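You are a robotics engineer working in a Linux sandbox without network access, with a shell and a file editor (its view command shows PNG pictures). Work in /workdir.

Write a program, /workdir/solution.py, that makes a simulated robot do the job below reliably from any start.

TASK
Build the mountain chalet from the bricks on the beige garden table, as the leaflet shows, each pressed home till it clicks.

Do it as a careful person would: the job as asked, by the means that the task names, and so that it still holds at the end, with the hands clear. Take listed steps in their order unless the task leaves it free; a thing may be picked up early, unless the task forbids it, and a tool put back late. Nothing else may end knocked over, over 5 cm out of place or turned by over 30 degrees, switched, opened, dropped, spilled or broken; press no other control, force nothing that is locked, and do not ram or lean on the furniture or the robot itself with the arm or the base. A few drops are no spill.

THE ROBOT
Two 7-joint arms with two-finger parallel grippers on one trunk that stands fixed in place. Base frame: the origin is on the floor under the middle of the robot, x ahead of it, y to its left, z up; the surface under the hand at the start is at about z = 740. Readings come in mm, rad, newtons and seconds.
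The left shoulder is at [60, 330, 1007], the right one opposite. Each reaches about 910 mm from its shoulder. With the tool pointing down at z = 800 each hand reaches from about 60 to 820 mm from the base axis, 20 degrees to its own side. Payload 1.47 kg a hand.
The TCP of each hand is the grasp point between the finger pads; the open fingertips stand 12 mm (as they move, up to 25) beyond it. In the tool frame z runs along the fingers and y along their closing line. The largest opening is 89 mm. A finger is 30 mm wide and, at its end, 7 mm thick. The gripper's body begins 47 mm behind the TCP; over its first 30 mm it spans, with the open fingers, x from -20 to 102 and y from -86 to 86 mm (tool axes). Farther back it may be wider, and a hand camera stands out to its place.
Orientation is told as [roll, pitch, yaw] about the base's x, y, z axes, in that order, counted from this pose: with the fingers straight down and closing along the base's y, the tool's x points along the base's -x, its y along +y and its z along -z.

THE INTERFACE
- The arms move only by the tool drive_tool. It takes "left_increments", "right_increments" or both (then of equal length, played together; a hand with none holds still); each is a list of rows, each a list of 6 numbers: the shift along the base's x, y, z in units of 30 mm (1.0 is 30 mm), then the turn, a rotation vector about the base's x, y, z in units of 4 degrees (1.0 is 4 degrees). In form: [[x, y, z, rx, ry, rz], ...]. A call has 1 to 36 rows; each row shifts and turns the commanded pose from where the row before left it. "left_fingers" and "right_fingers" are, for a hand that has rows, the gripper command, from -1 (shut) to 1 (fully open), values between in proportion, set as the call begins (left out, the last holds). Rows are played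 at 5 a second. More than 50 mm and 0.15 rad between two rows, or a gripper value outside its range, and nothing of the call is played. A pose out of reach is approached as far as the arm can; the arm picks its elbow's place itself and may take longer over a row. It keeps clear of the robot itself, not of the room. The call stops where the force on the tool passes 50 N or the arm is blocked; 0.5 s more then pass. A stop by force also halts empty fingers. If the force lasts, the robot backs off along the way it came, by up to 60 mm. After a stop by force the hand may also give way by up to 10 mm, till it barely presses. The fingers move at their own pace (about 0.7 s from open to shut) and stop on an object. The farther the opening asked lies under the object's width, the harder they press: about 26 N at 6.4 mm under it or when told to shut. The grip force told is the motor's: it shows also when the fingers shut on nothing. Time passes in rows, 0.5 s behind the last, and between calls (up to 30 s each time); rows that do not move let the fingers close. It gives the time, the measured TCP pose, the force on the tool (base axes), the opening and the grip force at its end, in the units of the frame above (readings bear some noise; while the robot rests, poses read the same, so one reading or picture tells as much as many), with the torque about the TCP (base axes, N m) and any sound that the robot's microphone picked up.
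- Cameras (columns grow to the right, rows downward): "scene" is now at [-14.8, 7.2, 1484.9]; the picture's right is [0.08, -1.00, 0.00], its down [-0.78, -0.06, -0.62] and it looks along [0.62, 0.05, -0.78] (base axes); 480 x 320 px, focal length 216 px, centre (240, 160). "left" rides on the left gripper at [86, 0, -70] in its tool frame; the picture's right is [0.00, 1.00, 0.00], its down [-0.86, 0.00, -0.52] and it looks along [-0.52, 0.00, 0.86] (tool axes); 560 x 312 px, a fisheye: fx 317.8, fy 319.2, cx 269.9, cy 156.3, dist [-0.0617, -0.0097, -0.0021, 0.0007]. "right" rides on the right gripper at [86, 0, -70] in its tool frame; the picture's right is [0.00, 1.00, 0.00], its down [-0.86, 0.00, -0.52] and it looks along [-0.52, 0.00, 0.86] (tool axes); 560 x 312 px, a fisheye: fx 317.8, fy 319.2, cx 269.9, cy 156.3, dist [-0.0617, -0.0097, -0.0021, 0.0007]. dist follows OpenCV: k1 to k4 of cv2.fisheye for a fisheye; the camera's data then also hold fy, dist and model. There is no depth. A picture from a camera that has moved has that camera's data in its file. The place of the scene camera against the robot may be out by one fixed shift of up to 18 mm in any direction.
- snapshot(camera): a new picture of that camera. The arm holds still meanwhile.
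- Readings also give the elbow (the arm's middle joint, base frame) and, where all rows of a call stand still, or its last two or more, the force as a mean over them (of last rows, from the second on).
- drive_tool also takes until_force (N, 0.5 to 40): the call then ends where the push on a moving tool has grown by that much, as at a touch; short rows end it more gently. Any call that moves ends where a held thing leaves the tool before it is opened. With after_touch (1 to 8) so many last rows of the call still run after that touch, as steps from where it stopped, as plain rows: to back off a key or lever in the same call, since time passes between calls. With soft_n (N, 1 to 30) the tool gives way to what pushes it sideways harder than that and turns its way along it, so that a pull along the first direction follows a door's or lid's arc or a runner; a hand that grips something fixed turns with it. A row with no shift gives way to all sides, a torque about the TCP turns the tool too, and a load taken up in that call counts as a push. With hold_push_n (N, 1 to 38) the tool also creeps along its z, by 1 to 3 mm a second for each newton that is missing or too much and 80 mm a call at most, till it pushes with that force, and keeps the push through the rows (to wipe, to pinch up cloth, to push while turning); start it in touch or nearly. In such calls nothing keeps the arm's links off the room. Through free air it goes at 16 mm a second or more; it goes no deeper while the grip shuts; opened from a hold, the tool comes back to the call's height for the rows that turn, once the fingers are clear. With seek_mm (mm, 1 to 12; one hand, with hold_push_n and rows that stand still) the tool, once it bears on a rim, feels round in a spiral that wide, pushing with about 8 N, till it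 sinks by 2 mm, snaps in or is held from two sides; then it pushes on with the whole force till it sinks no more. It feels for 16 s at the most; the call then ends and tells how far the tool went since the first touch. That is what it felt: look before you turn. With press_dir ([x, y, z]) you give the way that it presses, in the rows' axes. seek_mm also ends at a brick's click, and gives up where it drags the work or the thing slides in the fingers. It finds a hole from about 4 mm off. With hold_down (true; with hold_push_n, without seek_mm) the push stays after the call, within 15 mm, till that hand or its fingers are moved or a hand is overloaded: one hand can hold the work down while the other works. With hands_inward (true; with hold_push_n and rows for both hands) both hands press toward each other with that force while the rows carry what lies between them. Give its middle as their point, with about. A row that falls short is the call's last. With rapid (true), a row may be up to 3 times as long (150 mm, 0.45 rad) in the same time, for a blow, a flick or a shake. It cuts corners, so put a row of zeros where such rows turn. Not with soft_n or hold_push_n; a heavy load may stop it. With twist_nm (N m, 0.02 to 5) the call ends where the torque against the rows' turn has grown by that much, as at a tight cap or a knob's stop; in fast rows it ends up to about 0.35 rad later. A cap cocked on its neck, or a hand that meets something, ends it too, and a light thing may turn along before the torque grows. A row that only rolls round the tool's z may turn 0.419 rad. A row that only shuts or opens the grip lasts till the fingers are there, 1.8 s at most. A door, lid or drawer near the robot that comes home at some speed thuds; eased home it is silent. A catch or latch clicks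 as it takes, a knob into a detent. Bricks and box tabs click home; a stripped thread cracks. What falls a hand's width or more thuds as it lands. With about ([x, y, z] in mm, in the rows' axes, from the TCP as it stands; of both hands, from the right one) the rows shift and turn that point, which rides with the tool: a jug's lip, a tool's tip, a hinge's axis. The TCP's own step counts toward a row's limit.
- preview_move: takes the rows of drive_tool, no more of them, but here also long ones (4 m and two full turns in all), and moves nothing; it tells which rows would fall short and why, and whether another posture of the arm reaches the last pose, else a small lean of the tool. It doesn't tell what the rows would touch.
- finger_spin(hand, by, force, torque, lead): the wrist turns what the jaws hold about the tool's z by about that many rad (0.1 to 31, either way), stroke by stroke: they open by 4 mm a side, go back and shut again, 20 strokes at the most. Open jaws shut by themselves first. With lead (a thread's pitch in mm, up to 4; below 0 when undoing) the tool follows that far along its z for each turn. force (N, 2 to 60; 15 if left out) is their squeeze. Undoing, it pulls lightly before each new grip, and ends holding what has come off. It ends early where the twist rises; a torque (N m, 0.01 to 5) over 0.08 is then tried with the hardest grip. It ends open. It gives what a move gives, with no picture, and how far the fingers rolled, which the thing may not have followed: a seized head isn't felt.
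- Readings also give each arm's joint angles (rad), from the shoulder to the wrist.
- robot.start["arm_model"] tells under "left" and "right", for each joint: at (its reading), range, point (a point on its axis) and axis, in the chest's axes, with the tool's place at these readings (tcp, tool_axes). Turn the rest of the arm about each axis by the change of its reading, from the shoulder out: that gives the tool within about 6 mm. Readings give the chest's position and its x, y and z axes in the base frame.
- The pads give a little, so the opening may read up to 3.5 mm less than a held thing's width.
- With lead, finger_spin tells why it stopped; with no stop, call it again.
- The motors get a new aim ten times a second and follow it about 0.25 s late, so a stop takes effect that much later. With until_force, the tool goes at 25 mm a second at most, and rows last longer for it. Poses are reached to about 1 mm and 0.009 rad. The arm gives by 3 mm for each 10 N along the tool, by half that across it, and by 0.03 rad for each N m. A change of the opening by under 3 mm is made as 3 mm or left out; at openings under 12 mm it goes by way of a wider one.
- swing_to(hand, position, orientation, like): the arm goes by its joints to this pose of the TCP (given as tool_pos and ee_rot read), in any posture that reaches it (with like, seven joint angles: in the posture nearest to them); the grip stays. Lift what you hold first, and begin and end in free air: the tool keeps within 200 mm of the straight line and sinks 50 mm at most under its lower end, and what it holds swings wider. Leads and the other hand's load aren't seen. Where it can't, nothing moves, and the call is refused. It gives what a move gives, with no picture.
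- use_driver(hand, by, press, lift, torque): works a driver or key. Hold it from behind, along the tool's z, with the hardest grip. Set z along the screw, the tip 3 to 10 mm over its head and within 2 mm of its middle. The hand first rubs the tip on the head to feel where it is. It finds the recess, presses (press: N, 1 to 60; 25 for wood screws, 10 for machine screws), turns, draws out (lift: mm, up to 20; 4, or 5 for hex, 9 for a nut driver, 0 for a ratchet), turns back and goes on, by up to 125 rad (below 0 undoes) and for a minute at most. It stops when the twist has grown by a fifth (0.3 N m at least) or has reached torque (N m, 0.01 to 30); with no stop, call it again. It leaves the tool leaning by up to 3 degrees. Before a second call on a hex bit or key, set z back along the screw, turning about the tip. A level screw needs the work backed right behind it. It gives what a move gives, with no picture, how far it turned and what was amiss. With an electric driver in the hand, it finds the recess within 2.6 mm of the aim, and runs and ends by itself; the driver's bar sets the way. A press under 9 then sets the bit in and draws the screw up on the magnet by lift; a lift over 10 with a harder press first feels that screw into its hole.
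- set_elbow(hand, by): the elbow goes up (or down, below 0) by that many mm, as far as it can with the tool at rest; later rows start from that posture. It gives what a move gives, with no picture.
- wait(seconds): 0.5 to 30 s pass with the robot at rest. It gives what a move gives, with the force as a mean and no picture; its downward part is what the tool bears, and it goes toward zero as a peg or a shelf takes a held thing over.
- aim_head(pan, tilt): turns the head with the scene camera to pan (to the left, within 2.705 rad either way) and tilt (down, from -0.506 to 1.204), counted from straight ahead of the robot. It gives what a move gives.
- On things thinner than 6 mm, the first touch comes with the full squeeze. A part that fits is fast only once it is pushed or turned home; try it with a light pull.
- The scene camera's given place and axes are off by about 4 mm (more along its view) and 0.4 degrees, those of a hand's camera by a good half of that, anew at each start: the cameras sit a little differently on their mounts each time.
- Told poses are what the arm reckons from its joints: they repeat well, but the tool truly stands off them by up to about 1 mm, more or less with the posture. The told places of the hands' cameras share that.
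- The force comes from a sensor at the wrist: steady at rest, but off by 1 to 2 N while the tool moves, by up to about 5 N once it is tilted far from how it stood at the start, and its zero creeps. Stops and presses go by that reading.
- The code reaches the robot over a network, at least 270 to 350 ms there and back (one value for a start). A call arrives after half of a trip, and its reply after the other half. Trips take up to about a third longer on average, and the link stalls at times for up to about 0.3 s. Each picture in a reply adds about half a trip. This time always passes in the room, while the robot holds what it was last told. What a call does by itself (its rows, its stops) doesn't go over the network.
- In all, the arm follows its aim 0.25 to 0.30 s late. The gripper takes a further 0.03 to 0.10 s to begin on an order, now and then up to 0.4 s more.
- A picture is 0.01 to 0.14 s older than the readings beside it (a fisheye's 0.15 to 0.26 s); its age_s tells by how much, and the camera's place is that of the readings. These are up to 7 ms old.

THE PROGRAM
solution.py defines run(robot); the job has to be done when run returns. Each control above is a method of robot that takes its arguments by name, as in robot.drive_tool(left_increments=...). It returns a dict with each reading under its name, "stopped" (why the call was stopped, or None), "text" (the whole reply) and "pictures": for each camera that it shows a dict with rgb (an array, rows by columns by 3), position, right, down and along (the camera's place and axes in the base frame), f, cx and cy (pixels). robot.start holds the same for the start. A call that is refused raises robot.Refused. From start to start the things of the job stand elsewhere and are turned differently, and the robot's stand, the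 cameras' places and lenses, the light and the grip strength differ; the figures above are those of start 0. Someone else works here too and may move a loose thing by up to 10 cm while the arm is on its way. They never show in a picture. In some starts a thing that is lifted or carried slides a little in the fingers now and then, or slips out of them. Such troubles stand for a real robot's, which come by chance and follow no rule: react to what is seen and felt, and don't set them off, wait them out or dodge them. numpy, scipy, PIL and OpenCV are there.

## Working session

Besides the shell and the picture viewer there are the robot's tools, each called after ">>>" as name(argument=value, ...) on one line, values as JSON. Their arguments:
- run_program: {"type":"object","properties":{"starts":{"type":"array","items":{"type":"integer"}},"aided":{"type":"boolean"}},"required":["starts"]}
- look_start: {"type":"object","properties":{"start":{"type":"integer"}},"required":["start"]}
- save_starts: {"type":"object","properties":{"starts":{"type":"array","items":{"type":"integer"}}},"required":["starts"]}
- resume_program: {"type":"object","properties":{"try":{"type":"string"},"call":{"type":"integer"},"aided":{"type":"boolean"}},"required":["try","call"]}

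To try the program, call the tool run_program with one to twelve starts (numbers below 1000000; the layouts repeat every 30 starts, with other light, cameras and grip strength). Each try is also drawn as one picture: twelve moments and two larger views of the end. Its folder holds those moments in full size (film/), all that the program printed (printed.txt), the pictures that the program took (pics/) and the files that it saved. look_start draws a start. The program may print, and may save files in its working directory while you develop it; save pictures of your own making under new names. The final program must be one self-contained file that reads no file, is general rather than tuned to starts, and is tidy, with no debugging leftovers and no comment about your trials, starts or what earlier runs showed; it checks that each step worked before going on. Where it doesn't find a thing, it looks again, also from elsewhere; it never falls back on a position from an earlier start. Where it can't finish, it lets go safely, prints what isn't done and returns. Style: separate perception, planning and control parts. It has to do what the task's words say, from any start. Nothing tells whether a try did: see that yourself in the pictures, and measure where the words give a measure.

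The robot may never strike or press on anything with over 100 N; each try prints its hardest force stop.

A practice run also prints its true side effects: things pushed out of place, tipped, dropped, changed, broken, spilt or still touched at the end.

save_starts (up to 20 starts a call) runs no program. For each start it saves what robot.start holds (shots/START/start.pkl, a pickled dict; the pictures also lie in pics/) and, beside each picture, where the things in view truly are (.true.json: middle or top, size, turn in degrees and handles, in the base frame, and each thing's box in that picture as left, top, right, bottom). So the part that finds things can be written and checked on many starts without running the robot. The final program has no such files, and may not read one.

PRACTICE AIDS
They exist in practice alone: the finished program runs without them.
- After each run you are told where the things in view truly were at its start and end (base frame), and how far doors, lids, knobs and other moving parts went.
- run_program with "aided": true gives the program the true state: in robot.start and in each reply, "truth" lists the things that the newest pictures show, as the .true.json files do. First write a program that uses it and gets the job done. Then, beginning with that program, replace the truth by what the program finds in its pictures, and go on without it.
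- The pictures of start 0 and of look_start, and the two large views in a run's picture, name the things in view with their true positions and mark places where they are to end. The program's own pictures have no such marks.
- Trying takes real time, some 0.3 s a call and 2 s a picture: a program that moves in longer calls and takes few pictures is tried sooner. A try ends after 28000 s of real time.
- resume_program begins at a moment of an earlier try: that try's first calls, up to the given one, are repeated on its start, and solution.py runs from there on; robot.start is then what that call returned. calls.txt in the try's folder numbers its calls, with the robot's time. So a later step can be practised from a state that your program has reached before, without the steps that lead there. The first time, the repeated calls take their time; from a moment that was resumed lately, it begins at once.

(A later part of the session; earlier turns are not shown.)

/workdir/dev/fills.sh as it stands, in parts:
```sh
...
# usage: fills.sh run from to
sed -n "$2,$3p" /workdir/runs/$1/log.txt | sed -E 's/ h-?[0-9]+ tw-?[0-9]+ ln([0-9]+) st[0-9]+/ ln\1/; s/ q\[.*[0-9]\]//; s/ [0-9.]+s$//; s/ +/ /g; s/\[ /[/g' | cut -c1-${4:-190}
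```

>>> run_program(starts=[125,126,127,128,129,130,131,132,133,134,135,136], aided=true)

```text
start 125: the program ran to its end; ended at 1002 s after 514 calls; force stops 0; side effects: none; picture: runs/019_start125/film.png
truly, at the start (base frame, mm): green base plate middle [633.0, 57.0, 745.0], turned 160.0 degrees; grey two-by-three brick middle [579.0, 474.0, 752.0], turned 72.0 degrees; brown two-by-three brick middle [619.0, -117.0, 752.0], turned 172.0 degrees; grey two-by-three brick middle [700.0, 505.0, 752.0], turned 149.0 degrees; white two-by-three brick middle [808.0, 317.0, 752.0], turned 95.0 degrees; blue two-by-three brick middle [435.0, -45.0, 752.0], turned 27.0 degrees; white two-by-three brick middle [473.0, 217.0, 752.0], turned 145.0 degrees; brown two-by-three brick middle [713.0, 442.0, 752.0], turned -9.0 degrees; brown two-by-three brick middle [603.0, -193.0, 752.0], turned 124.0 degrees; red two-by-three sloped brick middle [482.0, 101.0, 752.0], turned -28.0 degrees; red two-by-three sloped brick middle [724.0, 270.0, 752.0], turned -85.0 degrees; yellow two-by-three brick middle [713.0, -161.0, 752.0], turned 177.0 degrees; red two-by-three sloped brick middle [623.0, 380.0, 752.0], turned 125.0 degrees; red two-by-three sloped brick middle [625.0, 267.0, 752.0], turned 75.0 degrees; red two-by-three sloped brick middle [452.0, -186.0, 752.0], turned 19.0 degrees; red two-by-three sloped brick middle [654.0, 174.0, 752.0], turned 157.0 degrees
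truly, at the end (base frame, mm): green base plate middle [636.0, 51.0, 745.0], turned 161.0 degrees; grey two-by-three brick middle [608.0, 69.0, 758.0], turned 71.0 degrees; brown two-by-three brick middle [638.0, 58.0, 758.0], turned 71.0 degrees; grey two-by-three brick middle [668.0, 48.0, 758.0], turned 71.0 degrees; white two-by-three brick middle [668.0, 48.0, 777.0], turned 71.0 degrees; blue two-by-three brick middle [638.0, 58.0, 777.0], turned 71.0 degrees; white two-by-three brick middle [608.0, 69.0, 777.0], turned 71.0 degrees; brown two-by-three brick middle [653.0, 53.0, 797.0], turned -109.0 degrees; brown two-by-three brick middle [623.0, 64.0, 797.0], turned 71.0 degrees; red two-by-three sloped brick middle [683.0, 42.0, 797.0], turned -19.0 degrees; red two-by-three sloped brick middle [668.0, 48.0, 816.0], turned -19.0 degrees; yellow two-by-three brick middle [638.0, 58.0, 816.0], turned 71.0 degrees; red two-by-three sloped brick middle [653.0, 53.0, 835.0], turned -19.0 degrees; red two-by-three sloped brick middle [608.0, 69.0, 816.0], turned 161.0 degrees; red two-by-three sloped brick middle [623.0, 64.0, 835.0], turned 161.0 degrees; red two-by-three sloped brick middle [593.0, 74.0, 797.0], turned 161.0 degrees
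brown brick: the brick has slipped out of the fingers
red sloped brick: the brick has slipped out of the fingers
small grey brick: the brick has slipped out of the fingers
The chalet is built.
built 16 pics 101 real 4228s cpu 65s {'calls': 405, 'n_calibrate': 2, 'n_pick': 22, 'n_fill': 19, 'pressTrue': 16, 'pressFalse': 2, 'n_press_from_above': 1, 'n_set_down': 3, 'drops': 3, 'n_back_off': 3, 'n_recover': 5}

start 126: the program ran to its end; ended at 1277 s after 570 calls; force stops 0; side effects: none; picture: runs/019_start126/film.png
truly, at the start (base frame, mm): green base plate middle [695.0, 4.0, 745.0], turned 58.0 degrees; grey two-by-three brick middle [816.0, 295.0, 752.0], turned 9.0 degrees; brown two-by-three brick middle [545.0, 91.0, 752.0], turned -66.0 degrees; grey two-by-three brick middle [742.0, 257.0, 752.0], turned 173.0 degrees; white two-by-three brick middle [565.0, 298.0, 752.0], turned -93.0 degrees; blue two-by-three brick middle [750.0, -175.0, 752.0], turned -115.0 degrees; white two-by-three brick middle [496.0, 279.0, 752.0], turned -123.0 degrees; brown two-by-three brick middle [811.0, 357.0, 752.0], turned -147.0 degrees; brown two-by-three brick middle [624.0, -245.0, 752.0], turned -139.0 degrees; red two-by-three sloped brick middle [523.0, -237.0, 752.0], turned 52.0 degrees; red two-by-three sloped brick middle [667.0, 270.0, 752.0], turned -156.0 degrees; yellow two-by-three brick middle [527.0, -114.0, 752.0], turned -114.0 degrees; red two-by-three sloped brick middle [780.0, 456.0, 752.0], turned 118.0 degrees; red two-by-three sloped brick middle [663.0, 149.0, 752.0], turned -95.0 degrees; red two-by-three sloped brick middle [618.0, -120.0, 752.0], turned -53.0 degrees; red two-by-three sloped brick middle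 [628.0, 432.0, 752.0], turned 160.0 degrees
truly, at the end (base frame, mm): green base plate middle [643.0, 49.0, 745.0], turned 84.0 degrees; red two-by-three sloped brick middle [648.0, 16.0, 816.0], turned -96.0 degrees; red two-by-three sloped brick middle [654.0, 80.0, 816.0], turned 85.0 degrees; red two-by-three sloped brick middle [649.0, 32.0, 835.0], turned -96.0 degrees; red two-by-three sloped brick middle [646.0, 0.0, 797.0], turned -96.0 degrees; red two-by-three sloped brick middle [652.0, 64.0, 835.0], turned 85.0 degrees; grey two-by-two brick middle [659.0, 47.0, 854.0], turned 84.0 degrees
grey brick: the brick has slipped out of the fingers
white brick: the brick has slipped out of the fingers
brown brick: the brick has slipped out of the fingers
brown brick: the brick has slipped out of the fingers
red sloped brick: the brick has slipped out of the fingers
red sloped brick: the brick has slipped out of the fingers
red sloped brick: the brick has slipped out of the fingers
red sloped brick: the brick has slipped out of the fingers
The chalet is built.
built 16 pics 110 real 4858s cpu 84s {'calls': 447, 'n_calibrate': 2, 'n_draw_site_nearer': 1, 'n_pick': 27, 'n_fill': 21, 'pressTrue': 16, 'n_set_down': 6, 'drops': 7, 'n_back_off': 8, 'n_recover': 9, 'pressFalse': 1, 'n_press_from_above': 1}

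start 127: the program ran to its end; ended at 1141 s after 394 calls; force stops 0; side effects: none; picture: runs/019_start127/film.png
truly, at the start (base frame, mm): green base plate middle [719.0, 129.0, 745.0], turned -94.0 degrees; grey two-by-three brick middle [618.0, 212.0, 752.0], turned 162.0 degrees; brown two-by-three brick middle [605.0, -110.0, 752.0], turned -94.0 degrees; grey two-by-three brick middle [638.0, 401.0, 752.0], turned 113.0 degrees; white two-by-three brick middle [763.0, 419.0, 752.0], turned -26.0 degrees; blue two-by-three brick middle [776.0, -7.0, 752.0], turned 136.0 degrees; white two-by-three brick middle [585.0, 1.0, 752.0], turned -165.0 degrees; brown two-by-three brick middle [669.0, 315.0, 752.0], turned -56.0 degrees; brown two-by-three brick middle [858.0, -273.0, 752.0], turned 39.0 degrees; red two-by-three sloped brick middle [688.0, -38.0, 752.0], turned -60.0 degrees; red two-by-three sloped brick middle [523.0, 214.0, 752.0], turned -24.0 degrees; yellow two-by-three brick middle [778.0, -83.0, 752.0], turned 16.0 degrees; red two-by-three sloped brick middle [740.0, 269.0, 752.0], turned -103.0 degrees; red two-by-three sloped brick middle [633.0, 520.0, 752.0], turned -11.0 degrees; red two-by-three sloped brick middle [605.0, -183.0, 752.0], turned 88.0 degrees; red two-by-three sloped brick middle [620.0, 72.0, 752.0], turned 87.0 degrees
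truly, at the end (base frame, mm): green base plate middle [517.0, 370.0, 745.0], turned -157.0 degrees; grey two-by-three brick middle [618.0, 212.0, 752.0], turned 162.0 degrees; brown two-by-three brick middle [605.0, -110.0, 752.0], turned -94.0 degrees; grey two-by-three brick middle [638.0, 401.0, 752.0], turned 113.0 degrees; white two-by-three brick middle [763.0, 419.0, 752.0], turned -26.0 degrees; blue two-by-three brick middle [776.0, -7.0, 752.0], turned 136.0 degrees; white two-by-three brick middle [585.0, 1.0, 752.0], turned -165.0 degrees; brown two-by-three brick middle [520.0, 363.0, 761.0], turned -67.0 degrees; brown two-by-three brick middle [858.0, -273.0, 752.0], turned 39.0 degrees; red two-by-three sloped brick middle [688.0, -38.0, 752.0], turned -60.0 degrees; red two-by-three sloped brick middle [523.0, 214.0, 752.0], turned -24.0 degrees; yellow two-by-three brick middle [778.0, -83.0, 752.0], turned 16.0 degrees; red two-by-three sloped brick middle [740.0, 269.0, 752.0], turned -103.0 degrees; red two-by-three sloped brick middle [633.0, 520.0, 752.0], turned -11.0 degrees; red two-by-three sloped brick middle [605.0, -183.0, 752.0], turned 88.0 degrees; red two-by-three sloped brick middle [581.0, 99.0, 752.0], turned 87.0 degrees
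brown brick: the brick has slipped out of the fingers
brown brick: the brick has slipped out of the fingers
brown brick: the brick has slipped out of the fingers
brown brick: the brick has slipped out of the fingers
Not done: 16 bricks are not set in, since the next brown brick could not be set in.
built 0 pics 91 real 3798s cpu 133s {'calls': 296, 'n_calibrate': 2, 'n_draw_site_nearer': 3, 'n_pick': 27, 'n_set_down': 26, 'n_fill': 1, 'drops': 7, 'n_back_off': 4, 'n_recover': 25}

start 128: the program ran to its end; ended at 1205 s after 561 calls; force stops 0; side effects: none; picture: runs/019_start128/film.png
truly, at the start (base frame, mm): green base plate middle [518.0, -104.0, 745.0], turned 84.0 degrees; grey two-by-three brick middle [557.0, 248.0, 752.0], turned -99.0 degrees; brown two-by-three brick middle [661.0, -57.0, 752.0], turned -153.0 degrees; grey two-by-three brick middle [677.0, 337.0, 752.0], turned 139.0 degrees; white two-by-three brick middle [579.0, 478.0, 752.0], turned -27.0 degrees; blue two-by-three brick middle [753.0, -179.0, 752.0], turned 135.0 degrees; white two-by-three brick middle [612.0, 105.0, 752.0], turned -164.0 degrees; brown two-by-three brick middle [618.0, 28.0, 752.0], turned -83.0 degrees; brown two-by-three brick middle [612.0, -222.0, 752.0], turned -135.0 degrees; red two-by-three sloped brick middle [744.0, -8.0, 752.0], turned 172.0 degrees; red two-by-three sloped brick middle [739.0, 83.0, 752.0], turned -126.0 degrees; yellow two-by-three brick middle [507.0, -230.0, 752.0], turned -123.0 degrees; red two-by-three sloped brick middle [670.0, 264.0, 752.0], turned -45.0 degrees; red two-by-three sloped brick middle [543.0, 326.0, 752.0], turned 64.0 degrees; red two-by-three sloped brick middle [523.0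, -367.0, 752.0], turned -126.0 degrees; red two-by-three sloped brick middle [770.0, 325.0, 752.0], turned -81.0 degrees
truly, at the end (base frame, mm): green base plate middle [519.0, -104.0, 745.0], turned 86.0 degrees; red two-by-three sloped brick middle [529.0, -89.0, 835.0], turned 86.0 degrees; red two-by-three sloped brick middle [526.0, -121.0, 835.0], turned -94.0 degrees; red two-by-three sloped brick middle [524.0, -153.0, 797.0], turned -94.0 degrees; red two-by-three sloped brick middle [530.0, -73.0, 816.0], turned 86.0 degrees; red two-by-three sloped brick middle [531.0, -57.0, 797.0], turned 86.0 degrees; red two-by-three sloped brick middle [525.0, -137.0, 816.0], turned -94.0 degrees; grey two-by-two brick middle [536.0, -105.0, 854.0], turned 86.0 degrees
brown brick: the brick has slipped out of the fingers
brown brick: the brick has slipped out of the fingers
yellow brick: the fingers did not get round the brick
The chalet is built.
built 16 pics 130 real 4509s cpu 63s {'calls': 417, 'n_calibrate': 2, 'n_pick': 22, 'n_fill': 17, 'n_back_off': 3, 'n_recover': 3, 'n_set_down': 4, 'drops': 1, 'pressTrue': 16, 'pressFalse': 2, 'n_search': 1}

start 129: the program ran to its end; ended at 1413 s after 610 calls; force stops 0; side effects: none; picture: runs/019_start129/film.png
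truly, at the start (base frame, mm): green base plate middle [652.0, -95.0, 745.0], turned -101.0 degrees; grey two-by-three brick middle [601.0, 39.0, 752.0], turned 27.0 degrees; brown two-by-three brick middle [502.0, -234.0, 752.0], turned -135.0 degrees; grey two-by-three brick middle [536.0, 149.0, 752.0], turned -52.0 degrees; white two-by-three brick middle [509.0, 71.0, 752.0], turned -67.0 degrees; blue two-by-three brick middle [644.0, -389.0, 752.0], turned 9.0 degrees; white two-by-three brick middle [725.0, 161.0, 752.0], turned -70.0 degrees; brown two-by-three brick middle [445.0, 152.0, 752.0], turned -38.0 degrees; brown two-by-three brick middle [551.0, -484.0, 752.0], turned -72.0 degrees; red two-by-three sloped brick middle [567.0, -382.0, 752.0], turned 108.0 degrees; red two-by-three sloped brick middle [806.0, 283.0, 752.0], turned -129.0 degrees; yellow two-by-three brick middle [651.0, -267.0, 752.0], turned -33.0 degrees; red two-by-three sloped brick middle [590.0, 300.0, 752.0], turned 85.0 degrees; red two-by-three sloped brick middle [510.0, -72.0, 752.0], turned -178.0 degrees; red two-by-three sloped brick middle [490.0, -321.0, 752.0], turned 76.0 degrees; red two-by-three sloped brick middle [432.0, -3.0, 752.0], turned 35.0 degrees
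truly, at the end (base frame, mm): green base plate middle [647.0, -98.0, 745.0], turned -101.0 degrees; red two-by-three sloped brick middle [649.0, -131.0, 816.0], turned -101.0 degrees; red two-by-three sloped brick middle [652.0, -115.0, 835.0], turned -101.0 degrees; red two-by-three sloped brick middle [658.0, -84.0, 835.0], turned 79.0 degrees; red two-by-three sloped brick middle [664.0, -52.0, 797.0], turned 79.0 degrees; red two-by-three sloped brick middle [661.0, -68.0, 816.0], turned 79.0 degrees; red two-by-three sloped brick middle [646.0, -147.0, 797.0], turned -101.0 degrees; grey two-by-two brick middle [663.0, -101.0, 854.0], turned 79.0 degrees
blue brick: the brick has slipped out of the fingers
blue brick: the brick has slipped out of the fingers
blue brick: the brick has slipped out of the fingers
white brick: the brick has slipped out of the fingers
white brick: the brick has slipped out of the fingers
white brick: the brick has slipped out of the fingers
white brick: the brick has slipped out of the fingers
white brick: the brick has slipped out of the fingers
The chalet is built.
built 16 pics 121 real 5092s cpu 105s {'calls': 477, 'n_calibrate': 2, 'n_pick': 32, 'n_fill': 22, 'pressTrue': 16, 'drops': 8, 'n_back_off': 8, 'n_recover': 13, 'n_set_down': 10}

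start 130: the program ran to its end; ended at 1427 s after 669 calls; force stops 0; side effects: none; picture: runs/019_start130/film.png
truly, at the start (base frame, mm): green base plate middle [634.0, 167.0, 745.0], turned 130.0 degrees; grey two-by-three brick middle [547.0, 295.0, 752.0], turned -36.0 degrees; brown two-by-three brick middle [509.0, 112.0, 752.0], turned -94.0 degrees; grey two-by-three brick middle [620.0, 354.0, 752.0], turned -159.0 degrees; white two-by-three brick middle [695.0, 531.0, 752.0], turned -161.0 degrees; blue two-by-three brick middle [599.0, -180.0, 752.0], turned 84.0 degrees; white two-by-three brick middle [431.0, 10.0, 752.0], turned 121.0 degrees; brown two-by-three brick middle [471.0, 316.0, 752.0], turned -61.0 degrees; brown two-by-three brick middle [690.0, -64.0, 752.0], turned -102.0 degrees; red two-by-three sloped brick middle [529.0, -46.0, 752.0], turned -120.0 degrees; red two-by-three sloped brick middle [625.0, 460.0, 752.0], turned -7.0 degrees; yellow two-by-three brick middle [608.0, 0.0, 752.0], turned -65.0 degrees; red two-by-three sloped brick middle [708.0, 408.0, 752.0], turned 158.0 degrees; red two-by-three sloped brick middle [527.0, 457.0, 752.0], turned 163.0 degrees; red two-by-three sloped brick middle [466.0, -129.0, 752.0], turned -87.0 degrees; red two-by-three sloped brick middle [549.0, 387.0, 752.0], turned 9.0 degrees
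truly, at the end (base frame, mm): green base plate middle [632.0, 170.0, 745.0], turned 127.0 degrees; red two-by-three sloped brick middle [668.0, 136.0, 796.0], turned -53.0 degrees; red two-by-three sloped brick middle [658.0, 149.0, 816.0], turned -53.0 degrees; red two-by-three sloped brick middle [619.0, 200.0, 816.0], turned 127.0 degrees; red two-by-three sloped brick middle [629.0, 187.0, 835.0], turned 127.0 degrees; red two-by-three sloped brick middle [648.0, 162.0, 835.0], turned -53.0 degrees; red two-by-three sloped brick middle [610.0, 213.0, 797.0], turned 127.0 degrees; grey two-by-two brick middle [645.0, 179.0, 854.0], turned -53.0 degrees
blue brick: the brick has slipped out of the fingers
white brick: the brick has slipped out of the fingers
white brick: the brick has slipped out of the fingers
red sloped brick: the brick has slipped out of the fingers
red sloped brick: the brick has slipped out of the fingers
red sloped brick: the brick has slipped out of the fingers
red sloped brick: the brick has slipped out of the fingers
red sloped brick: the brick has slipped out of the fingers
The chalet is built.
built 16 pics 132 real 5281s cpu 91s {'calls': 519, 'n_calibrate': 2, 'n_pick': 30, 'n_fill': 24, 'pressTrue': 15, 'n_set_down': 6, 'drops': 8, 'n_back_off': 8, 'n_recover': 11, 'n_search': 2, 'pressFalse': 3, 'n_press_from_above': 2}

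start 131: the program ran to its end; ended at 1319 s after 580 calls; force stops 0; side effects: none; picture: runs/019_start131/film.png
truly, at the start (base frame, mm): green base plate middle [639.0, -30.0, 745.0], turned -12.0 degrees; grey two-by-three brick middle [712.0, 213.0, 752.0], turned -6.0 degrees; brown two-by-three brick middle [599.0, -381.0, 752.0], turned -41.0 degrees; grey two-by-three brick middle [509.0, 324.0, 752.0], turned -130.0 degrees; white two-by-three brick middle [693.0, 323.0, 752.0], turned -98.0 degrees; blue two-by-three brick middle [605.0, 150.0, 752.0], turned 84.0 degrees; white two-by-three brick middle [594.0, 301.0, 752.0], turned 120.0 degrees; brown two-by-three brick middle [813.0, 248.0, 752.0], turned 106.0 degrees; brown two-by-three brick middle [453.0, -270.0, 752.0], turned -43.0 degrees; red two-by-three sloped brick middle [502.0, -83.0, 752.0], turned 51.0 degrees; red two-by-three sloped brick middle [559.0, 394.0, 752.0], turned 83.0 degrees; yellow two-by-three brick middle [590.0, -235.0, 752.0], turned 3.0 degrees; red two-by-three sloped brick middle [724.0, 109.0, 752.0], turned 29.0 degrees; red two-by-three sloped brick middle [435.0, 180.0, 752.0], turned 19.0 degrees; red two-by-three sloped brick middle [510.0, -176.0, 752.0], turned -90.0 degrees; red two-by-three sloped brick middle [542.0, 113.0, 752.0], turned -75.0 degrees
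truly, at the end (base frame, mm): green base plate middle [636.0, -26.0, 745.0], turned -11.0 degrees; red two-by-three sloped brick middle [590.0, -9.0, 797.0], turned 169.0 degrees; red two-by-three sloped brick middle [653.0, -21.0, 835.0], turned -11.0 degrees; red two-by-three sloped brick middle [606.0, -12.0, 816.0], turned 169.0 degrees; red two-by-three sloped brick middle [622.0, -15.0, 835.0], turned 169.0 degrees; red two-by-three sloped brick middle [669.0, -25.0, 816.0], turned -11.0 degrees; red two-by-three sloped brick middle [685.0, -28.0, 796.0], turned -11.0 degrees; grey two-by-two brick middle [639.0, -10.0, 854.0], turned -101.0 degrees
grey brick: the brick has slipped out of the fingers
grey brick: the brick has slipped out of the fingers
grey brick: the brick has slipped out of the fingers
brown brick: the brick has slipped out of the fingers
brown brick: the brick has slipped out of the fingers
brown brick: the brick has slipped out of the fingers
red sloped brick: the brick has slipped out of the fingers
small grey brick: the brick has slipped out of the fingers
small grey brick: the brick has slipped out of the fingers
The chalet is built.
built 16 pics 119 real 4877s cpu 103s {'calls': 447, 'n_calibrate': 2, 'n_pick': 27, 'n_fill': 22, 'pressTrue': 16, 'drops': 8, 'n_back_off': 9, 'n_recover': 11, 'n_set_down': 5, 'pressFalse': 1, 'n_press_from_above': 1}

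start 132: the program ran to its end; ended at 822 s after 306 calls; force stops 0; side effects: chalet on the floor; picture: runs/019_start132/film.png
truly, at the start (base frame, mm): green base plate middle [619.0, 119.0, 745.0], turned -88.0 degrees; grey two-by-three brick middle [430.0, 159.0, 752.0], turned 158.0 degrees; brown two-by-three brick middle [464.0, 27.0, 752.0], turned -103.0 degrees; grey two-by-three brick middle [641.0, 260.0, 752.0], turned -59.0 degrees; white two-by-three brick middle [511.0, 305.0, 752.0], turned -117.0 degrees; blue two-by-three brick middle [666.0, -127.0, 752.0], turned -138.0 degrees; white two-by-three brick middle [670.0, 428.0, 752.0], turned -35.0 degrees; brown two-by-three brick middle [688.0, 555.0, 752.0], turned -57.0 degrees; brown two-by-three brick middle [527.0, -245.0, 752.0], turned -67.0 degrees; red two-by-three sloped brick middle [516.0, -66.0, 752.0], turned -178.0 degrees; red two-by-three sloped brick middle [563.0, 428.0, 752.0], turned -64.0 degrees; yellow two-by-three brick middle [496.0, 154.0, 752.0], turned 77.0 degrees; red two-by-three sloped brick middle [451.0, 429.0, 752.0], turned -19.0 degrees; red two-by-three sloped brick middle [562.0, 236.0, 752.0], turned 77.0 degrees; red two-by-three sloped brick middle [643.0, -207.0, 752.0], turned -132.0 degrees; red two-by-three sloped brick middle [483.0, 518.0, 752.0], turned -159.0 degrees
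truly, at the end (base frame, mm): 
grey brick: the brick has slipped out of the fingers
Not done: 14 bricks are not set in, since a grey brick is nowhere to be seen or reached.
built 2 pics 132 real 2912s cpu 123s {'calls': 166, 'n_calibrate': 2, 'n_pick': 3, 'n_fill': 3, 'pressTrue': 2, 'drops': 1, 'n_back_off': 1, 'n_recover': 1, 'n_search': 1}

start 133: the program ran to its end; ended at 1386 s after 618 calls; force stops 0; side effects: none; picture: runs/019_start133/film.png
truly, at the start (base frame, mm): green base plate middle [634.0, -18.0, 745.0], turned 9.0 degrees; grey two-by-three brick middle [737.0, 84.0, 752.0], turned 149.0 degrees; brown two-by-three brick middle [533.0, -338.0, 752.0], turned 33.0 degrees; grey two-by-three brick middle [583.0, -228.0, 752.0], turned 72.0 degrees; white two-by-three brick middle [654.0, 222.0, 752.0], turned -26.0 degrees; blue two-by-three brick middle [687.0, -216.0, 752.0], turned -49.0 degrees; white two-by-three brick middle [522.0, 393.0, 752.0], turned 124.0 degrees; brown two-by-three brick middle [712.0, 366.0, 752.0], turned -63.0 degrees; brown two-by-three brick middle [507.0, -253.0, 752.0], turned -173.0 degrees; red two-by-three sloped brick middle [645.0, -538.0, 752.0], turned -177.0 degrees; red two-by-three sloped brick middle [491.0, 52.0, 752.0], turned -136.0 degrees; yellow two-by-three brick middle [668.0, -358.0, 752.0], turned -13.0 degrees; red two-by-three sloped brick middle [525.0, 290.0, 752.0], turned 125.0 degrees; red two-by-three sloped brick middle [567.0, 125.0, 752.0], turned 76.0 degrees; red two-by-three sloped brick middle [822.0, -395.0, 752.0], turned -166.0 degrees; red two-by-three sloped brick middle [735.0, 165.0, 752.0], turned -82.0 degrees
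truly, at the end (base frame, mm): green base plate middle [623.0, -16.0, 745.0], turned 6.0 degrees; grey two-by-three brick middle [592.0, -27.0, 758.0], turned 96.0 degrees; red two-by-three sloped brick middle [577.0, -29.0, 797.0], turned -174.0 degrees; yellow two-by-three brick middle [624.0, -24.0, 816.0], turned -84.0 degrees; red two-by-three sloped brick middle [593.0, -27.0, 816.0], turned -174.0 degrees; red two-by-three sloped brick middle [672.0, -18.0, 796.0], turned 6.0 degrees; red two-by-three sloped brick middle [609.0, -25.0, 835.0], turned -174.0 degrees; red two-by-three sloped brick middle [656.0, -20.0, 816.0], turned 6.0 degrees; grey two-by-two brick middle [626.0, -31.0, 854.0], turned 96.0 degrees
grey brick: the fingers did not get round the brick
white brick: the brick has slipped out of the fingers
brown brick: the brick has slipped out of the fingers
brown brick: the brick has slipped out of the fingers
red sloped brick: the brick has slipped out of the fingers
red sloped brick: the brick has slipped out of the fingers
red sloped brick: the brick has slipped out of the fingers
small grey brick: the brick has slipped out of the fingers
The chalet is built.
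built 16 pics 123 real 5487s cpu 91s {'calls': 485, 'n_calibrate': 2, 'n_pick': 28, 'n_fill': 23, 'pressTrue': 16, 'n_back_off': 8, 'n_recover': 10, 'n_set_down': 4, 'drops': 7, 'pressFalse': 4}

start 134: the program ran to its end; ended at 1394 s after 623 calls; force stops 0; side effects: none; picture: runs/019_start134/film.png
truly, at the start (base frame, mm): green base plate middle [602.0, 88.0, 745.0], turned -2.0 degrees; grey two-by-three brick middle [468.0, 454.0, 752.0], turned -118.0 degrees; brown two-by-three brick middle [482.0, -133.0, 752.0], turned 32.0 degrees; grey two-by-three brick middle [628.0, 187.0, 752.0], turned 118.0 degrees; white two-by-three brick middle [657.0, 339.0, 752.0], turned 175.0 degrees; blue two-by-three brick middle [572.0, -136.0, 752.0], turned 57.0 degrees; white two-by-three brick middle [464.0, 138.0, 752.0], turned -32.0 degrees; brown two-by-three brick middle [716.0, 148.0, 752.0], turned 60.0 degrees; brown two-by-three brick middle [500.0, -218.0, 752.0], turned 91.0 degrees; red two-by-three sloped brick middle [767.0, -273.0, 752.0], turned 92.0 degrees; red two-by-three sloped brick middle [479.0, 209.0, 752.0], turned -120.0 degrees; yellow two-by-three brick middle [598.0, -241.0, 752.0], turned -180.0 degrees; red two-by-three sloped brick middle [622.0, 438.0, 752.0], turned 179.0 degrees; red two-by-three sloped brick middle [540.0, 331.0, 752.0], turned -67.0 degrees; red two-by-three sloped brick middle [446.0, 69.0, 752.0], turned 84.0 degrees; red two-by-three sloped brick middle [519.0, -52.0, 752.0], turned 153.0 degrees
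truly, at the end (base frame, mm): green base plate middle [595.0, 90.0, 745.0], turned -2.0 degrees; grey two-by-three brick middle [627.0, 97.0, 758.0], turned -92.0 degrees; brown two-by-three brick middle [595.0, 98.0, 758.0], turned 88.0 degrees; grey two-by-three brick middle [563.0, 99.0, 758.0], turned 88.0 degrees; white two-by-three brick middle [627.0, 97.0, 777.0], turned -92.0 degrees; blue two-by-three brick middle [595.0, 98.0, 777.0], turned 88.0 degrees; white two-by-three brick middle [563.0, 99.0, 777.0], turned -92.0 degrees; brown two-by-three brick middle [611.0, 98.0, 797.0], turned -92.0 degrees; brown two-by-three brick middle [579.0, 99.0, 797.0], turned 88.0 degrees; red two-by-three sloped brick middle [611.0, 98.0, 835.0], turned -2.0 degrees; red two-by-three sloped brick middle [563.0, 99.0, 816.0], turned 178.0 degrees; yellow two-by-three brick middle [595.0, 98.0, 816.0], turned 88.0 degrees; red two-by-three sloped brick middle [579.0, 99.0, 835.0], turned 178.0 degrees; red two-by-three sloped brick middle [627.0, 97.0, 816.0], turned -2.0 degrees; red two-by-three sloped brick middle [547.0, 100.0, 797.0], turned 178.0 degrees; red two-by-three sloped brick middle [643.0, 97.0, 797.0], turned -2.0 degrees
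brown brick: the brick has slipped out of the fingers
brown brick: the fingers did not get round the brick
brown brick: the brick has slipped out of the fingers
brown brick: the brick has slipped out of the fingers
red sloped brick: the brick has slipped out of the fingers
red sloped brick: the brick has slipped out of the fingers
red sloped brick: the brick has slipped out of the fingers
red sloped brick: the brick has slipped out of the fingers
small grey brick: the brick has slipped out of the fingers
The chalet is built.
built 16 pics 126 real 5407s cpu 112s {'calls': 485, 'n_calibrate': 2, 'n_pick': 30, 'n_fill': 23, 'pressTrue': 16, 'pressFalse': 3, 'n_set_down': 6, 'drops': 8, 'n_back_off': 9, 'n_recover': 13}

start 135: the program ran to its end; ended at 1326 s after 613 calls; force stops 0; side effects: none; picture: runs/019_start135/film.png
truly, at the start (base frame, mm): green base plate middle [677.0, 64.0, 745.0], turned 1.0 degrees; grey two-by-three brick middle [734.0, 185.0, 752.0], turned -148.0 degrees; brown two-by-three brick middle [551.0, 15.0, 752.0], turned -83.0 degrees; grey two-by-three brick middle [514.0, 153.0, 752.0], turned -67.0 degrees; white two-by-three brick middle [503.0, 410.0, 752.0], turned -72.0 degrees; blue two-by-three brick middle [654.0, 192.0, 752.0], turned -145.0 degrees; white two-by-three brick middle [693.0, 412.0, 752.0], turned 152.0 degrees; brown two-by-three brick middle [493.0, 229.0, 752.0], turned -122.0 degrees; brown two-by-three brick middle [697.0, -128.0, 752.0], turned -157.0 degrees; red two-by-three sloped brick middle [746.0, -43.0, 752.0], turned -97.0 degrees; red two-by-three sloped brick middle [734.0, 584.0, 752.0], turned 17.0 degrees; yellow two-by-three brick middle [589.0, -196.0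, 752.0], turned 113.0 degrees; red two-by-three sloped brick middle [639.0, 316.0, 752.0], turned 115.0 degrees; red two-by-three sloped brick middle [714.0, 318.0, 752.0], turned -31.0 degrees; red two-by-three sloped brick middle [775.0, -320.0, 752.0], turned -131.0 degrees; red two-by-three sloped brick middle [495.0, 340.0, 752.0], turned 175.0 degrees
truly, at the end (base frame, mm): green base plate middle [644.0, 63.0, 745.0], turned 0.0 degrees; grey two-by-three brick middle [676.0, 71.0, 758.0], turned 90.0 degrees; brown two-by-three brick middle [644.0, 71.0, 758.0], turned -90.0 degrees; grey two-by-three brick middle [612.0, 71.0, 758.0], turned -90.0 degrees; white two-by-three brick middle [676.0, 71.0, 777.0], turned 90.0 degrees; blue two-by-three brick middle [644.0, 71.0, 777.0], turned -90.0 degrees; white two-by-three brick middle [612.0, 71.0, 777.0], turned 90.0 degrees; brown two-by-three brick middle [660.0, 71.0, 797.0], turned 90.0 degrees; brown two-by-three brick middle [628.0, 71.0, 797.0], turned -90.0 degrees; red two-by-three sloped brick middle [676.0, 71.0, 816.0], turned 0.0 degrees; red two-by-three sloped brick middle [660.0, 71.0, 835.0], turned 0.0 degrees; yellow two-by-three brick middle [644.0, 71.0, 816.0], turned 90.0 degrees; red two-by-three sloped brick middle [596.0, 71.0, 797.0], turned 180.0 degrees; red two-by-three sloped brick middle [692.0, 71.0, 796.0], turned 0.0 degrees; red two-by-three sloped brick middle [628.0, 71.0, 835.0], turned 180.0 degrees; red two-by-three sloped brick middle [612.0, 71.0, 816.0], turned 180.0 degrees
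grey brick: the brick has slipped out of the fingers
brown brick: the brick has slipped out of the fingers
red sloped brick: the brick has slipped out of the fingers
red sloped brick: the brick has slipped out of the fingers
red sloped brick: the brick has slipped out of the fingers
The chalet is built.
built 16 pics 109 real 5449s cpu 78s {'calls': 490, 'n_calibrate': 2, 'n_draw_site_nearer': 1, 'n_pick': 28, 'n_fill': 20, 'pressTrue': 15, 'drops': 5, 'n_back_off': 5, 'n_recover': 7, 'n_set_down': 8, 'pressFalse': 3, 'n_press_from_above': 2}

start 136: the program ran to its end; ended at 1501 s after 648 calls; force stops 0; side effects: none; picture: runs/019_start136/film.png
truly, at the start (base frame, mm): green base plate middle [655.0, 21.0, 745.0], turned 145.0 degrees; grey two-by-three brick middle [623.0, 357.0, 752.0], turned 12.0 degrees; brown two-by-three brick middle [603.0, -261.0, 752.0], turned 138.0 degrees; grey two-by-three brick middle [733.0, 359.0, 752.0], turned -105.0 degrees; white two-by-three brick middle [538.0, 487.0, 752.0], turned -163.0 degrees; blue two-by-three brick middle [602.0, 202.0, 752.0], turned 96.0 degrees; white two-by-three brick middle [644.0, 444.0, 752.0], turned -113.0 degrees; brown two-by-three brick middle [738.0, 195.0, 752.0], turned -91.0 degrees; brown two-by-three brick middle [577.0, -108.0, 752.0], turned 125.0 degrees; red two-by-three sloped brick middle [422.0, 109.0, 752.0], turned 165.0 degrees; red two-by-three sloped brick middle [533.0, 178.0, 752.0], turned 127.0 degrees; yellow two-by-three brick middle [470.0, -105.0, 752.0], turned 37.0 degrees; red two-by-three sloped brick middle [446.0, 199.0, 752.0], turned -138.0 degrees; red two-by-three sloped brick middle [491.0, 310.0, 752.0], turned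 -136.0 degrees; red two-by-three sloped brick middle [484.0, -193.0, 752.0], turned -31.0 degrees; red two-by-three sloped brick middle [566.0, 296.0, 752.0], turned 70.0 degrees
truly, at the end (base frame, mm): green base plate middle [628.0, 11.0, 745.0], turned 143.0 degrees; grey two-by-three brick middle [607.0, 37.0, 758.0], turned 53.0 degrees; brown two-by-three brick middle [620.0, 27.0, 797.0], turned 53.0 degrees; grey two-by-three brick middle [658.0, -2.0, 758.0], turned -127.0 degrees; white two-by-three brick middle [658.0, -2.0, 777.0], turned 53.0 degrees; blue two-by-three brick middle [633.0, 18.0, 777.0], turned 53.0 degrees; white two-by-three brick middle [607.0, 37.0, 777.0], turned -127.0 degrees; brown two-by-three brick middle [645.0, 8.0, 797.0], turned -127.0 degrees; brown two-by-three brick middle [633.0, 18.0, 758.0], turned 53.0 degrees; red two-by-three sloped brick middle [671.0, -11.0, 797.0], turned -37.0 degrees; red two-by-three sloped brick middle [594.0, 46.0, 797.0], turned 143.0 degrees; yellow two-by-three brick middle [633.0, 18.0, 816.0], turned 53.0 degrees; red two-by-three sloped brick middle [658.0, -2.0, 816.0], turned -37.0 degrees; red two-by-three sloped brick middle [646.0, 8.0, 835.0], turned -37.0 degrees; red two-by-three sloped brick middle [607.0, 37.0, 816.0], turned 143.0 degrees; red two-by-three sloped brick middle [620.0, 27.0, 835.0], turned 143.0 degrees
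grey brick: the brick has slipped out of the fingers
grey brick: the brick has slipped out of the fingers
grey brick: the brick has slipped out of the fingers
grey brick: the brick has slipped out of the fingers
brown brick: the brick has slipped out of the fingers
yellow brick: the brick has slipped out of the fingers
red sloped brick: the brick has slipped out of the fingers
red sloped brick: the brick has slipped out of the fingers
The chalet is built.
built 16 pics 131 real 5594s cpu 112s {'calls': 505, 'n_calibrate': 2, 'n_draw_site_nearer': 1, 'n_pick': 33, 'n_fill': 24, 'pressTrue': 16, 'n_set_down': 9, 'drops': 8, 'n_back_off': 8, 'n_recover': 14, 'pressFalse': 1}
```

```bash
cd /workdir; s=127; n=$(grep -n "^DROP" runs/019_start$s/log.txt | head -1 | cut -d: -f1); sed -n "$((n-14)),\$p" runs/019_start$s/log.txt | grep -E "^(DROP|EXAMINE|RIGHT|PRINT|MOVE|BETTER|==)|TRUE" | cut -c1-220 | head -40
```

```text
MOVE brown brick [670.3 315.1 740. ] y33.6 grip l [670.3 315.1 770.7] h-146 tw35 ln0 st535 op62 slop0.0 -> seat 0 l [702.9 124.6 777.1] h-99 tw99 ln0 st599 0.1s
MOVE brown brick [669.2 315.6 740. ] y34.0 grip l [669.2 315.6 770.7] h-146 tw35 ln0 st533 op62 slop0.0 -> seat 0 l [702.9 124.6 777.1] h-99 tw99 ln0 st599 0.1s
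== pick
== fill
DROP row16/13 brown brick at [703. 125. 809.]
PRINT brown brick: the brick has slipped out of the fingers
== back_off
== recover
  PIC 16 left TRUE brown brick [702.0, 124.0, 761.0] y-9.0 tilt0;
EXAMINE brown brick mid[702.8 124.5 759.5] tilt1 yaw-99 xz0.01 yz-0.00 low9.7 site[ 0.  8. 20.] | true [702.0, 124.0, 761.0] tilt0
RIGHT 0.8s grip l [702.8 124.7 780.4] h-189 tw9 ln1 st599 w32 cost2.0 -> l [640.  300.  770.6] h-189 tw-6 ln0 st505 tilt0 low0
== pick
== set_down
== recover
  PIC 19 left TRUE green base plate [633.0, 301.0, 745.0] y-99.0 tilt0; TRUE brown brick [640.0, 300.0, 761.0] y-9.0 tilt1;
EXAMINE brown brick mid[640.8 301.1 758.9] tilt1 yaw81 xz0.01 yz-0.00 low9.1 site[-165.  -81.   19.] | true [640.0, 300.0, 761.0] tilt1
RIGHT 0.7s grip l [640.8 300.9 779.7] h-189 tw-6 ln1 st506 w32 cost1.7 -> l [520.  340.  770.5] h-189 tw-10 ln0 st384 tilt0 low0
== pick
== set_down
DROP row4/13 brown brick at [626. 306. 805.]
PRINT brown brick: the brick has slipped out of the fingers
== back_off
== recover
  PIC 22 left TRUE green base plate [618.0, 307.0, 745.0] y-99.0 tilt0; TRUE brown brick [625.0, 306.0, 761.0] y-9.0 tilt1;
EXAMINE brown brick mid[625.7 307.  759.4] tilt1 yaw-99 xz-0.01 yz0.00 low9.6 site[ -3. -15.  19.] | true [625.0, 306.0, 761.0] tilt1
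RIGHT 0.8s grip l [625.7 306.8 780.3] h-189 tw-7 ln1 st490 w32 cost1.6 -> l [540.  400.  770.5] h-189 tw-17 ln0 st409 tilt0 low0
== pick
== set_down
== recover
  PIC 25 left TRUE green base plate [532.0, 401.0, 745.0] y-99.0 tilt0; TRUE brown brick [540.0, 399.0, 761.0] y-9.0 tilt0;
EXAMINE brown brick mid[540.7 400.3 759.1] tilt0 yaw-98 xz0.00 yz-0.00 low9.4 site[-84. -96.  19.] | true [540.0, 399.0, 761.0] tilt0
RIGHT 0.5s grip l [540.7 400.4 779.9] h-188 tw-17 ln0 st410 w32 cost1.4 -> l [540.  540.  770.5] h-188 tw-32 ln0 st448 tilt0 low0
== pick
== set_down
== recover
  PIC 28 left TRUE green base plate [532.0, 541.0, 745.0] y-99.0 tilt0; TRUE brown brick [539.0, 540.0, 761.0] y-9.0 tilt0;
EXAMINE brown brick mid[539.8 540.7 759. ] tilt0 yaw82 xz-0.00 yz-0.01 low9.3 site[-139.  -21.   19.] | true [539.0, 540.0, 761.0] tilt0
RIGHT 0.6s grip l [539.7 540.7 778.7] h82 tw-122 ln0 st447 w48 cost1.5 -> l [540.  400.  769.3] h82 tw-107 ln0 st409 tilt0 low0
== pick
== set_down
```

```bash
cd /workdir && s=132; n=$(grep -n "^DROP" runs/019_start$s/log.txt | head -1 | cut -d: -f1); sed -n "$((n-9)),$((n+20))p" runs/019_start$s/log.txt | sed -E 's/F\[[^]]*\]//' | cut -c1-190
```

```text
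MOVE grey brick [429.9 159.4 740. ] y68.6 grip l [430.5 160.8 770.7] h69 tw-87 ln0 st331 op62 slop0.0 -> seat 2 l [629.3  87.4 777.1] h-88 tw115 ln0 st543 0.1s
== pick
  route l [430.5 160.8 802.7] h69 tw-87 ln0 st334 n3 0.0s
    t168 n5 d[ -1.7  -0.1 -48.5] -> l [430.2 160.7 802.3] h68 tw-87 ln0 st334  op61.6 q[-1, 0, 33, -87]  
    t170 n8 d[  0.3   0.1 -31.6] -> l [430.8 160.5 771.1] h68 tw-87 ln0 st332  op61.6 q[-1, 0, 28, -87] 6.0 
    t172 n3 d[0. 0. 0.] -> l [430.6 160.6 771.1] h69 tw-87 ln0 st333  op47.6 q[-1, 1, 28, -87]  
== fill
  route l [629.4  83.9 809.1] h-88 tw115 ln0 st547 n3 0.1s
    t175 n11 d[ 43.1 -16.6  68. ] -> l [473.8 143.6 839.5] h-247 tw-43 ln0 st385  op47.6 q[-2, 0, 41, -43]  
DROP row11/40 grey brick at [474. 144. 840.]
    t182 n31 d[155.8 -60.1 -30. ] -> l [629.1  82.6 808.5] h-88 tw115 ln0 st548  op57.7 q[-26, 21, 56, 103]  ['heard: thud, thud']
    t184 n3 d[0. 0. 0.] -> l [629.1  82.5 808.6] h-88 tw115 ln0 st548  op0.0 q[-26, 21, 56, 103]  
PRINT grey brick: the brick has slipped out of the fingers
== back_off
    t186 n3 d[0. 0. 0.] -> l [629.2  82.5 808.6] h-88 tw115 ln0 st548  op9.9 q[-26, 21, 56, 103]  
    t188 n6 d[ 0.1 -0.1 32. ] -> l [628.6  82.8 841.3] h-88 tw115 ln0 st551  op9.9 q[-27, 20, 59, 104]  
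== recover
  route l [631.3  64.2 850. ] h-83 tw122 ln0 st561 n3 0.0s
    t190 n4 d[  2.7 -18.6   8.7] -> l [631.   63.8 849.8] h-84 tw121 ln0 st562  op88.4 q[-28, 20, 62, 110]  
  PIC 22 left
  spot [378. -28. 748.] votes0.62
  route l [364.7 -13.  850. ] h-228 tw0 ln0 st393 n3 0.0s
    t196 n25 d[-266.3  -76.8    0.2] -> l [365.  -12.6 849.9] h-228 tw0 ln0 st393  op88.4 q[-1, 1, 44, 0]  
  PIC 23 left
  spot [371. -84. 748.] votes1.33
  route l [390.9 -81.6 850. ] h7 tw-122 ln0 st461 n3 0.0s
    t202 n21 d[ 25.9 -69.    0.1] -> l [390.5 -81.5 849.6] h7 tw-122 ln0 st460  op88.4 q[11, -5, 48, -118]  
  PIC 24 left
  spot [364. -84. 748.] votes0.98
  route l [372.  -65.7 850. ] h66 tw-62 ln0 st437 n3 0.0s
```

```bash
cd /workdir && for s in 128 133 134; do echo "--- $s"; n=$(grep -n "did not get round" runs/019_start$s/log.txt | head -1 | cut -d: -f1); sed -n "$((n-12)),$((n+40))p" runs/019_start$s/log.txt | sed -E 's/F\[[^]]*\]//; s/ q\[[^]]*\]//' | awk 'NR>8 && NR<=13 || /^(EXAMINE|RIGHT|MOVE|== search)|TRUE/' | cut -c1-200 | head -11; done; echo; grep -c FAULT runs/019_start*/log.txt | grep -v ":0"; grep -h "^EXAMINE None" runs/019_start1[23][!2]/log.txt | wc -l
```

```text
--- 128
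MOVE yellow brick [ 506.7 -230.5  740. ] y146.8 grip r [ 506.7 -230.5  771.9] h57 tw-136 ln0 st382 op46 slop0 -> stage r [ 500.  -240.   771.9] h37 tw-155 ln0 st373 0.1s
  route r [ 506.7 -230.5  803.9] h57 tw-136 ln0 st384 n3 0.0s
    t835 n5 d[ -0.8  -0.9 -48.2] -> r [ 505.6 -229.9  803.9] h57 tw-136 ln0 st383  op45.4  
    t838 n8 d[  1.1  -0.6 -32. ] -> r [ 508.6 -231.   772.2] h57 tw-136 ln0 st383  op45.4 6.0 
    t840 n3 d[0. 0. 0.] -> r [ 508.4 -231.   772.4] h57 tw-136 ln0 st383  op0.0  
PRINT yellow brick: the fingers did not get round the brick
  PIC 100 right TRUE yellow brick [534.0, -311.0, 752.0] y-123.0 tilt0;
EXAMINE yellow brick mid[ 533.7 -311.9  749.4] tilt0 yaw147 xz0.00 yz0.00 low-0.2 site[206.  32.   9.] | true [534.0, -311.0, 752.0] tilt0
MOVE yellow brick [ 533.7 -311.9  740. ] y146.9 grip r [ 533.7 -311.9  770.7] h-213 tw-35 ln0 st398 op62 slop0.0 -> seat 10 r [ 528.4 -104.8  834.7] h-95 tw59 ln0 st450 0.0s
  PIC 104 right TRUE yellow brick [528.0, -105.0, 848.0] y-5.0 tilt1;
  PIC 105 right TRUE yellow brick [529.0, -105.0, 823.0] y-5.0 tilt0;
--- 133
MOVE grey brick [ 582.9 -229.2  740. ] y162.4 grip r [ 584.3 -229.6  770.7] h-198 tw-28 ln0 st458 op62 slop0.0 -> seat 1 r [666.5 -20.4 777.1] h-172 tw-19 ln0 st605 0.0s
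MOVE grey brick [ 583.  -228.8  740. ] y162.1 grip r [ 584.4 -229.3  770.7] h-198 tw-29 ln0 st458 op62 slop0.0 -> seat 1 r [666.5 -20.4 777.1] h-172 tw-19 ln0 st605 0.0s
  route r [ 584.4 -229.3  802.7] h-198 tw-29 ln0 st460 n3 0.0s
    t142 n5 d[  0.1  -0.1 -48. ] -> r [ 584.3 -229.5  802.6] h-198 tw-29 ln0 st460  op61.4  
    t145 n8 d[  0.1   0.2 -31.9] -> r [ 584.7 -229.   770.6] h-198 tw-29 ln0 st459  op61.4 6.0 
    t147 n3 d[0. 0. 0.] -> r [ 584.7 -229.1  770.8] h-198 tw-29 ln0 st458  op0.0  
PRINT grey brick: the fingers did not get round the brick
  PIC 18 right TRUE grey brick [527.0, -203.0, 752.0] y61.0 tilt0;
EXAMINE grey brick mid[ 527.1 -203.1  749.8] tilt0 yaw151 xz0.00 yz0.00 low0.2 site[131. 168.  10.] | true [527.0, -203.0, 752.0] tilt0
MOVE grey brick [ 527.1 -203.1  740. ] y151.1 grip l [ 525.8 -202.3  770.7] h-209 tw20 ln0 st631 op62 slop0.0 -> seat 1 l [666.5 -20.4 777.1] h8 tw-141 ln0 st625 0.0s
MOVE grey brick [ 526.8 -203.4  740. ] y151.0 grip l [ 525.4 -202.7  770.7] h-209 tw20 ln0 st631 op62 slop0.0 -> seat 1 l [666.5 -20.4 777.1] h8 tw-141 ln0 st625 0.0s
--- 134
EXAMINE brown brick mid[716.1 176.  753.8] tilt180 yaw37 xz-0.01 yz0.00 low0.0 site[115.  93.  14.] | true [716.0, 177.0, 752.0] tilt180
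RIGHT 0.4s grip l [704.9 167.7 767.8] h-143 tw51 ln45 st505 w48 cost4.7 -> l [608.4 226.2 774.3] h-143 tw47 ln32 st585 tilt103 low-0
  route l [686.7 154.2 790.4] h-143 tw52 ln45 st492 n3 0.0s
    t469 n17 d[-32.8   6.1 -93. ] -> l [687.3 155.  790. ] h-143 tw53 ln45 st493  op62.1  
    t471 n8 d[ 17.6  12.7 -22.2] -> l [705.1 166.2 769.8] h-144 tw51 ln45 st504  op62.1 6.0 
    t473 n3 d[0. 0. 0.] -> l [705.7 166.  770. ] h-144 tw51 ln45 st504  op0.0  
PRINT brown brick: the fingers did not get round the brick
EXAMINE brown brick mid[709.9 234.4 754.4] tilt180 yaw-144 xz0.00 yz-0.00 low0.6 site[107. 151.  14.] | true None
RIGHT 0.4s grip l [698.5 226.3 768.3] h-144 tw45 ln45 st474 w48 cost4.6 -> l [608.5 226.1 774.3] h-144 tw46 ln32 st587 tilt103 low-0
  PIC 56 left TRUE brown brick [604.0, 194.0, 756.0] y139.0 tilt90;

runs/019_start125/log.txt:2
runs/019_start126/log.txt:2
runs/019_start127/log.txt:1
runs/019_start128/log.txt:2
runs/019_start129/log.txt:3
runs/019_start130/log.txt:1
runs/019_start131/log.txt:2
runs/019_start132/log.txt:1
runs/019_start133/log.txt:1
runs/019_start134/log.txt:5
runs/019_start135/log.txt:1
runs/019_start136/log.txt:2
6
```

```bash
cd /workdir && grep -H "^EXAMINE None" runs/019_start1[23][!2]/log.txt | cut -c6-120 | sort | uniq -c | sort -rn | head -12; grep -h "^EXAMINE [a-z]" runs/019_start1[23][!7]/log.txt | grep -oE "tilt[0-9]+ yaw.* low[-0-9.]+" | awk '{t=substr($1,5)+0; l=substr($NF,4)+0; k=(t<6?"up":t<70?"lean":t<110?"side":"over") (l>3?" raised":" table"); c[k]++} END{for(k in c) print k,c[k]}'
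```

```text
      2 019_start128/log.txt:EXAMINE None siteNone | true [579.0, 478.0, 752.0] tilt0
      2 019_start128/log.txt:EXAMINE None siteNone | true [531.0, -74.0, 777.0] tilt0
      1 019_start130/log.txt:EXAMINE None siteNone | true [620.0, 196.0, 777.0] tilt0
      1 019_start130/log.txt:EXAMINE None siteNone | true [577.0, -128.0, 752.0] tilt0
over table 7
up raised 11
up table 61
side table 9
lean table 6
```

```bash
cd /workdir && grep -h FAULT runs/019_start*/log.txt | sort | uniq -c; for s in 128 130; do echo "--- $s"; grep -nE "^(== search|DROP|PRINT|EXAMINE|MOVE none)" runs/019_start$s/log.txt | grep -B3 -A4 "== search" | cut -c1-190; done
```

```text
      6 FAULT None flipped
      1 FAULT the left arm did not get there: out of reach flipped
      1 FAULT the left arm did not get there: stopped in row 6 (left hand): the held thing left the tool; the commanded pose is now the measured one 
      1 FAULT the right arm did not get there: out of reach 
      1 FAULT the right arm did not get there: stopped in row 10 (right hand): the held thing left the tool; the commanded pose is now the measured one 
      1 FAULT the right arm did not get there: stopped in row 20 (right hand): the held thing left the tool; the commanded pose is now the measured one 
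     12 FAULT there is no free way 
--- 128
113:PRINT brown brick: the brick has slipped out of the fingers
131:EXAMINE brown brick mid[588.7 -60.  749.6] tilt0 yaw-2 xz-0.00 yz-0.00 low-0.1 site[-51.  66.  10.] | true [589.0, -59.0, 752.0] tilt0
373:MOVE none for white brick 0.0s ['red sloped brick[740.  83.]', 'red sloped brick[ 522. -367.]', 'red sloped brick[744.  -9.]', 'yellow brick[ 507. -230.]', 'brown brick[618.  29.]', 'red
375:== search
383:MOVE none for white brick 0.0s ['red sloped brick[740.  83.]', 'red sloped brick[ 522. -367.]', 'red sloped brick[744.  -9.]', 'red sloped brick[543. 327.]', 'red sloped brick[670. 264.]
389:MOVE none for white brick 0.0s ['red sloped brick[ 522. -367.]', 'red sloped brick[744.  -9.]', 'red sloped brick[543. 327.]', 'red sloped brick[670. 264.]', 'red sloped brick[770. 326.]
398:MOVE none for white brick 0.0s ['red sloped brick[ 522. -367.]', 'red sloped brick[744.  -9.]', 'red sloped brick[543. 327.]', 'red sloped brick[670. 264.]', 'red sloped brick[770. 326.]
420:EXAMINE None siteNone | true [579.0, 478.0, 752.0] tilt0
--- 130
225:PRINT blue brick: the brick has slipped out of the fingers
250:EXAMINE None siteNone | true [577.0, -128.0, 752.0] tilt0
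252:MOVE none for blue brick 0.0s ['brown brick[689. -64.]', 'white brick[696. 530.]', 'white brick[432.  11.]', 'red sloped brick[529. -46.]', 'red sloped brick[550. 387.]', 'red sloped bri
254:== search
259:MOVE none for blue brick 0.0s ['brown brick[689. -64.]', 'white brick[696. 530.]', 'white brick[432.  11.]', 'red sloped brick[529. -46.]', 'red sloped brick[708. 408.]', 'brown brick[47
265:MOVE none for blue brick 0.0s ['brown brick[689. -64.]', 'white brick[696. 530.]', 'white brick[432.  11.]', 'red sloped brick[708. 408.]', 'brown brick[472. 316.]', 'red sloped brick[ 4
325:DROP row4/20 white brick at [430.  10. 828.]
328:PRINT white brick: the brick has slipped out of the fingers
--
402:PRINT white brick: the brick has slipped out of the fingers
427:EXAMINE None siteNone | true [620.0, 196.0, 777.0] tilt0
429:MOVE none for white brick 0.0s ['red sloped brick[708. 408.]', 'red sloped brick[550. 388.]', 'yellow brick[609.   0.]', 'brown brick[473. 316.]', 'brown brick[691. -64.]', 'small grey b
431:== search
593:DROP row4/24 red sloped brick at [554. 383. 806.]
596:PRINT red sloped brick: the brick has slipped out of the fingers
618:EXAMINE red sloped brick mid[574.6 389.3 748.4] tilt0 yaw10 xz-0.00 yz-0.00 low-1.2 site[-208.   95.    8.] | true [574.0, 389.0, 752.0] tilt0
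628:DROP row15/24 red sloped brick at [596. 277. 832.]
```

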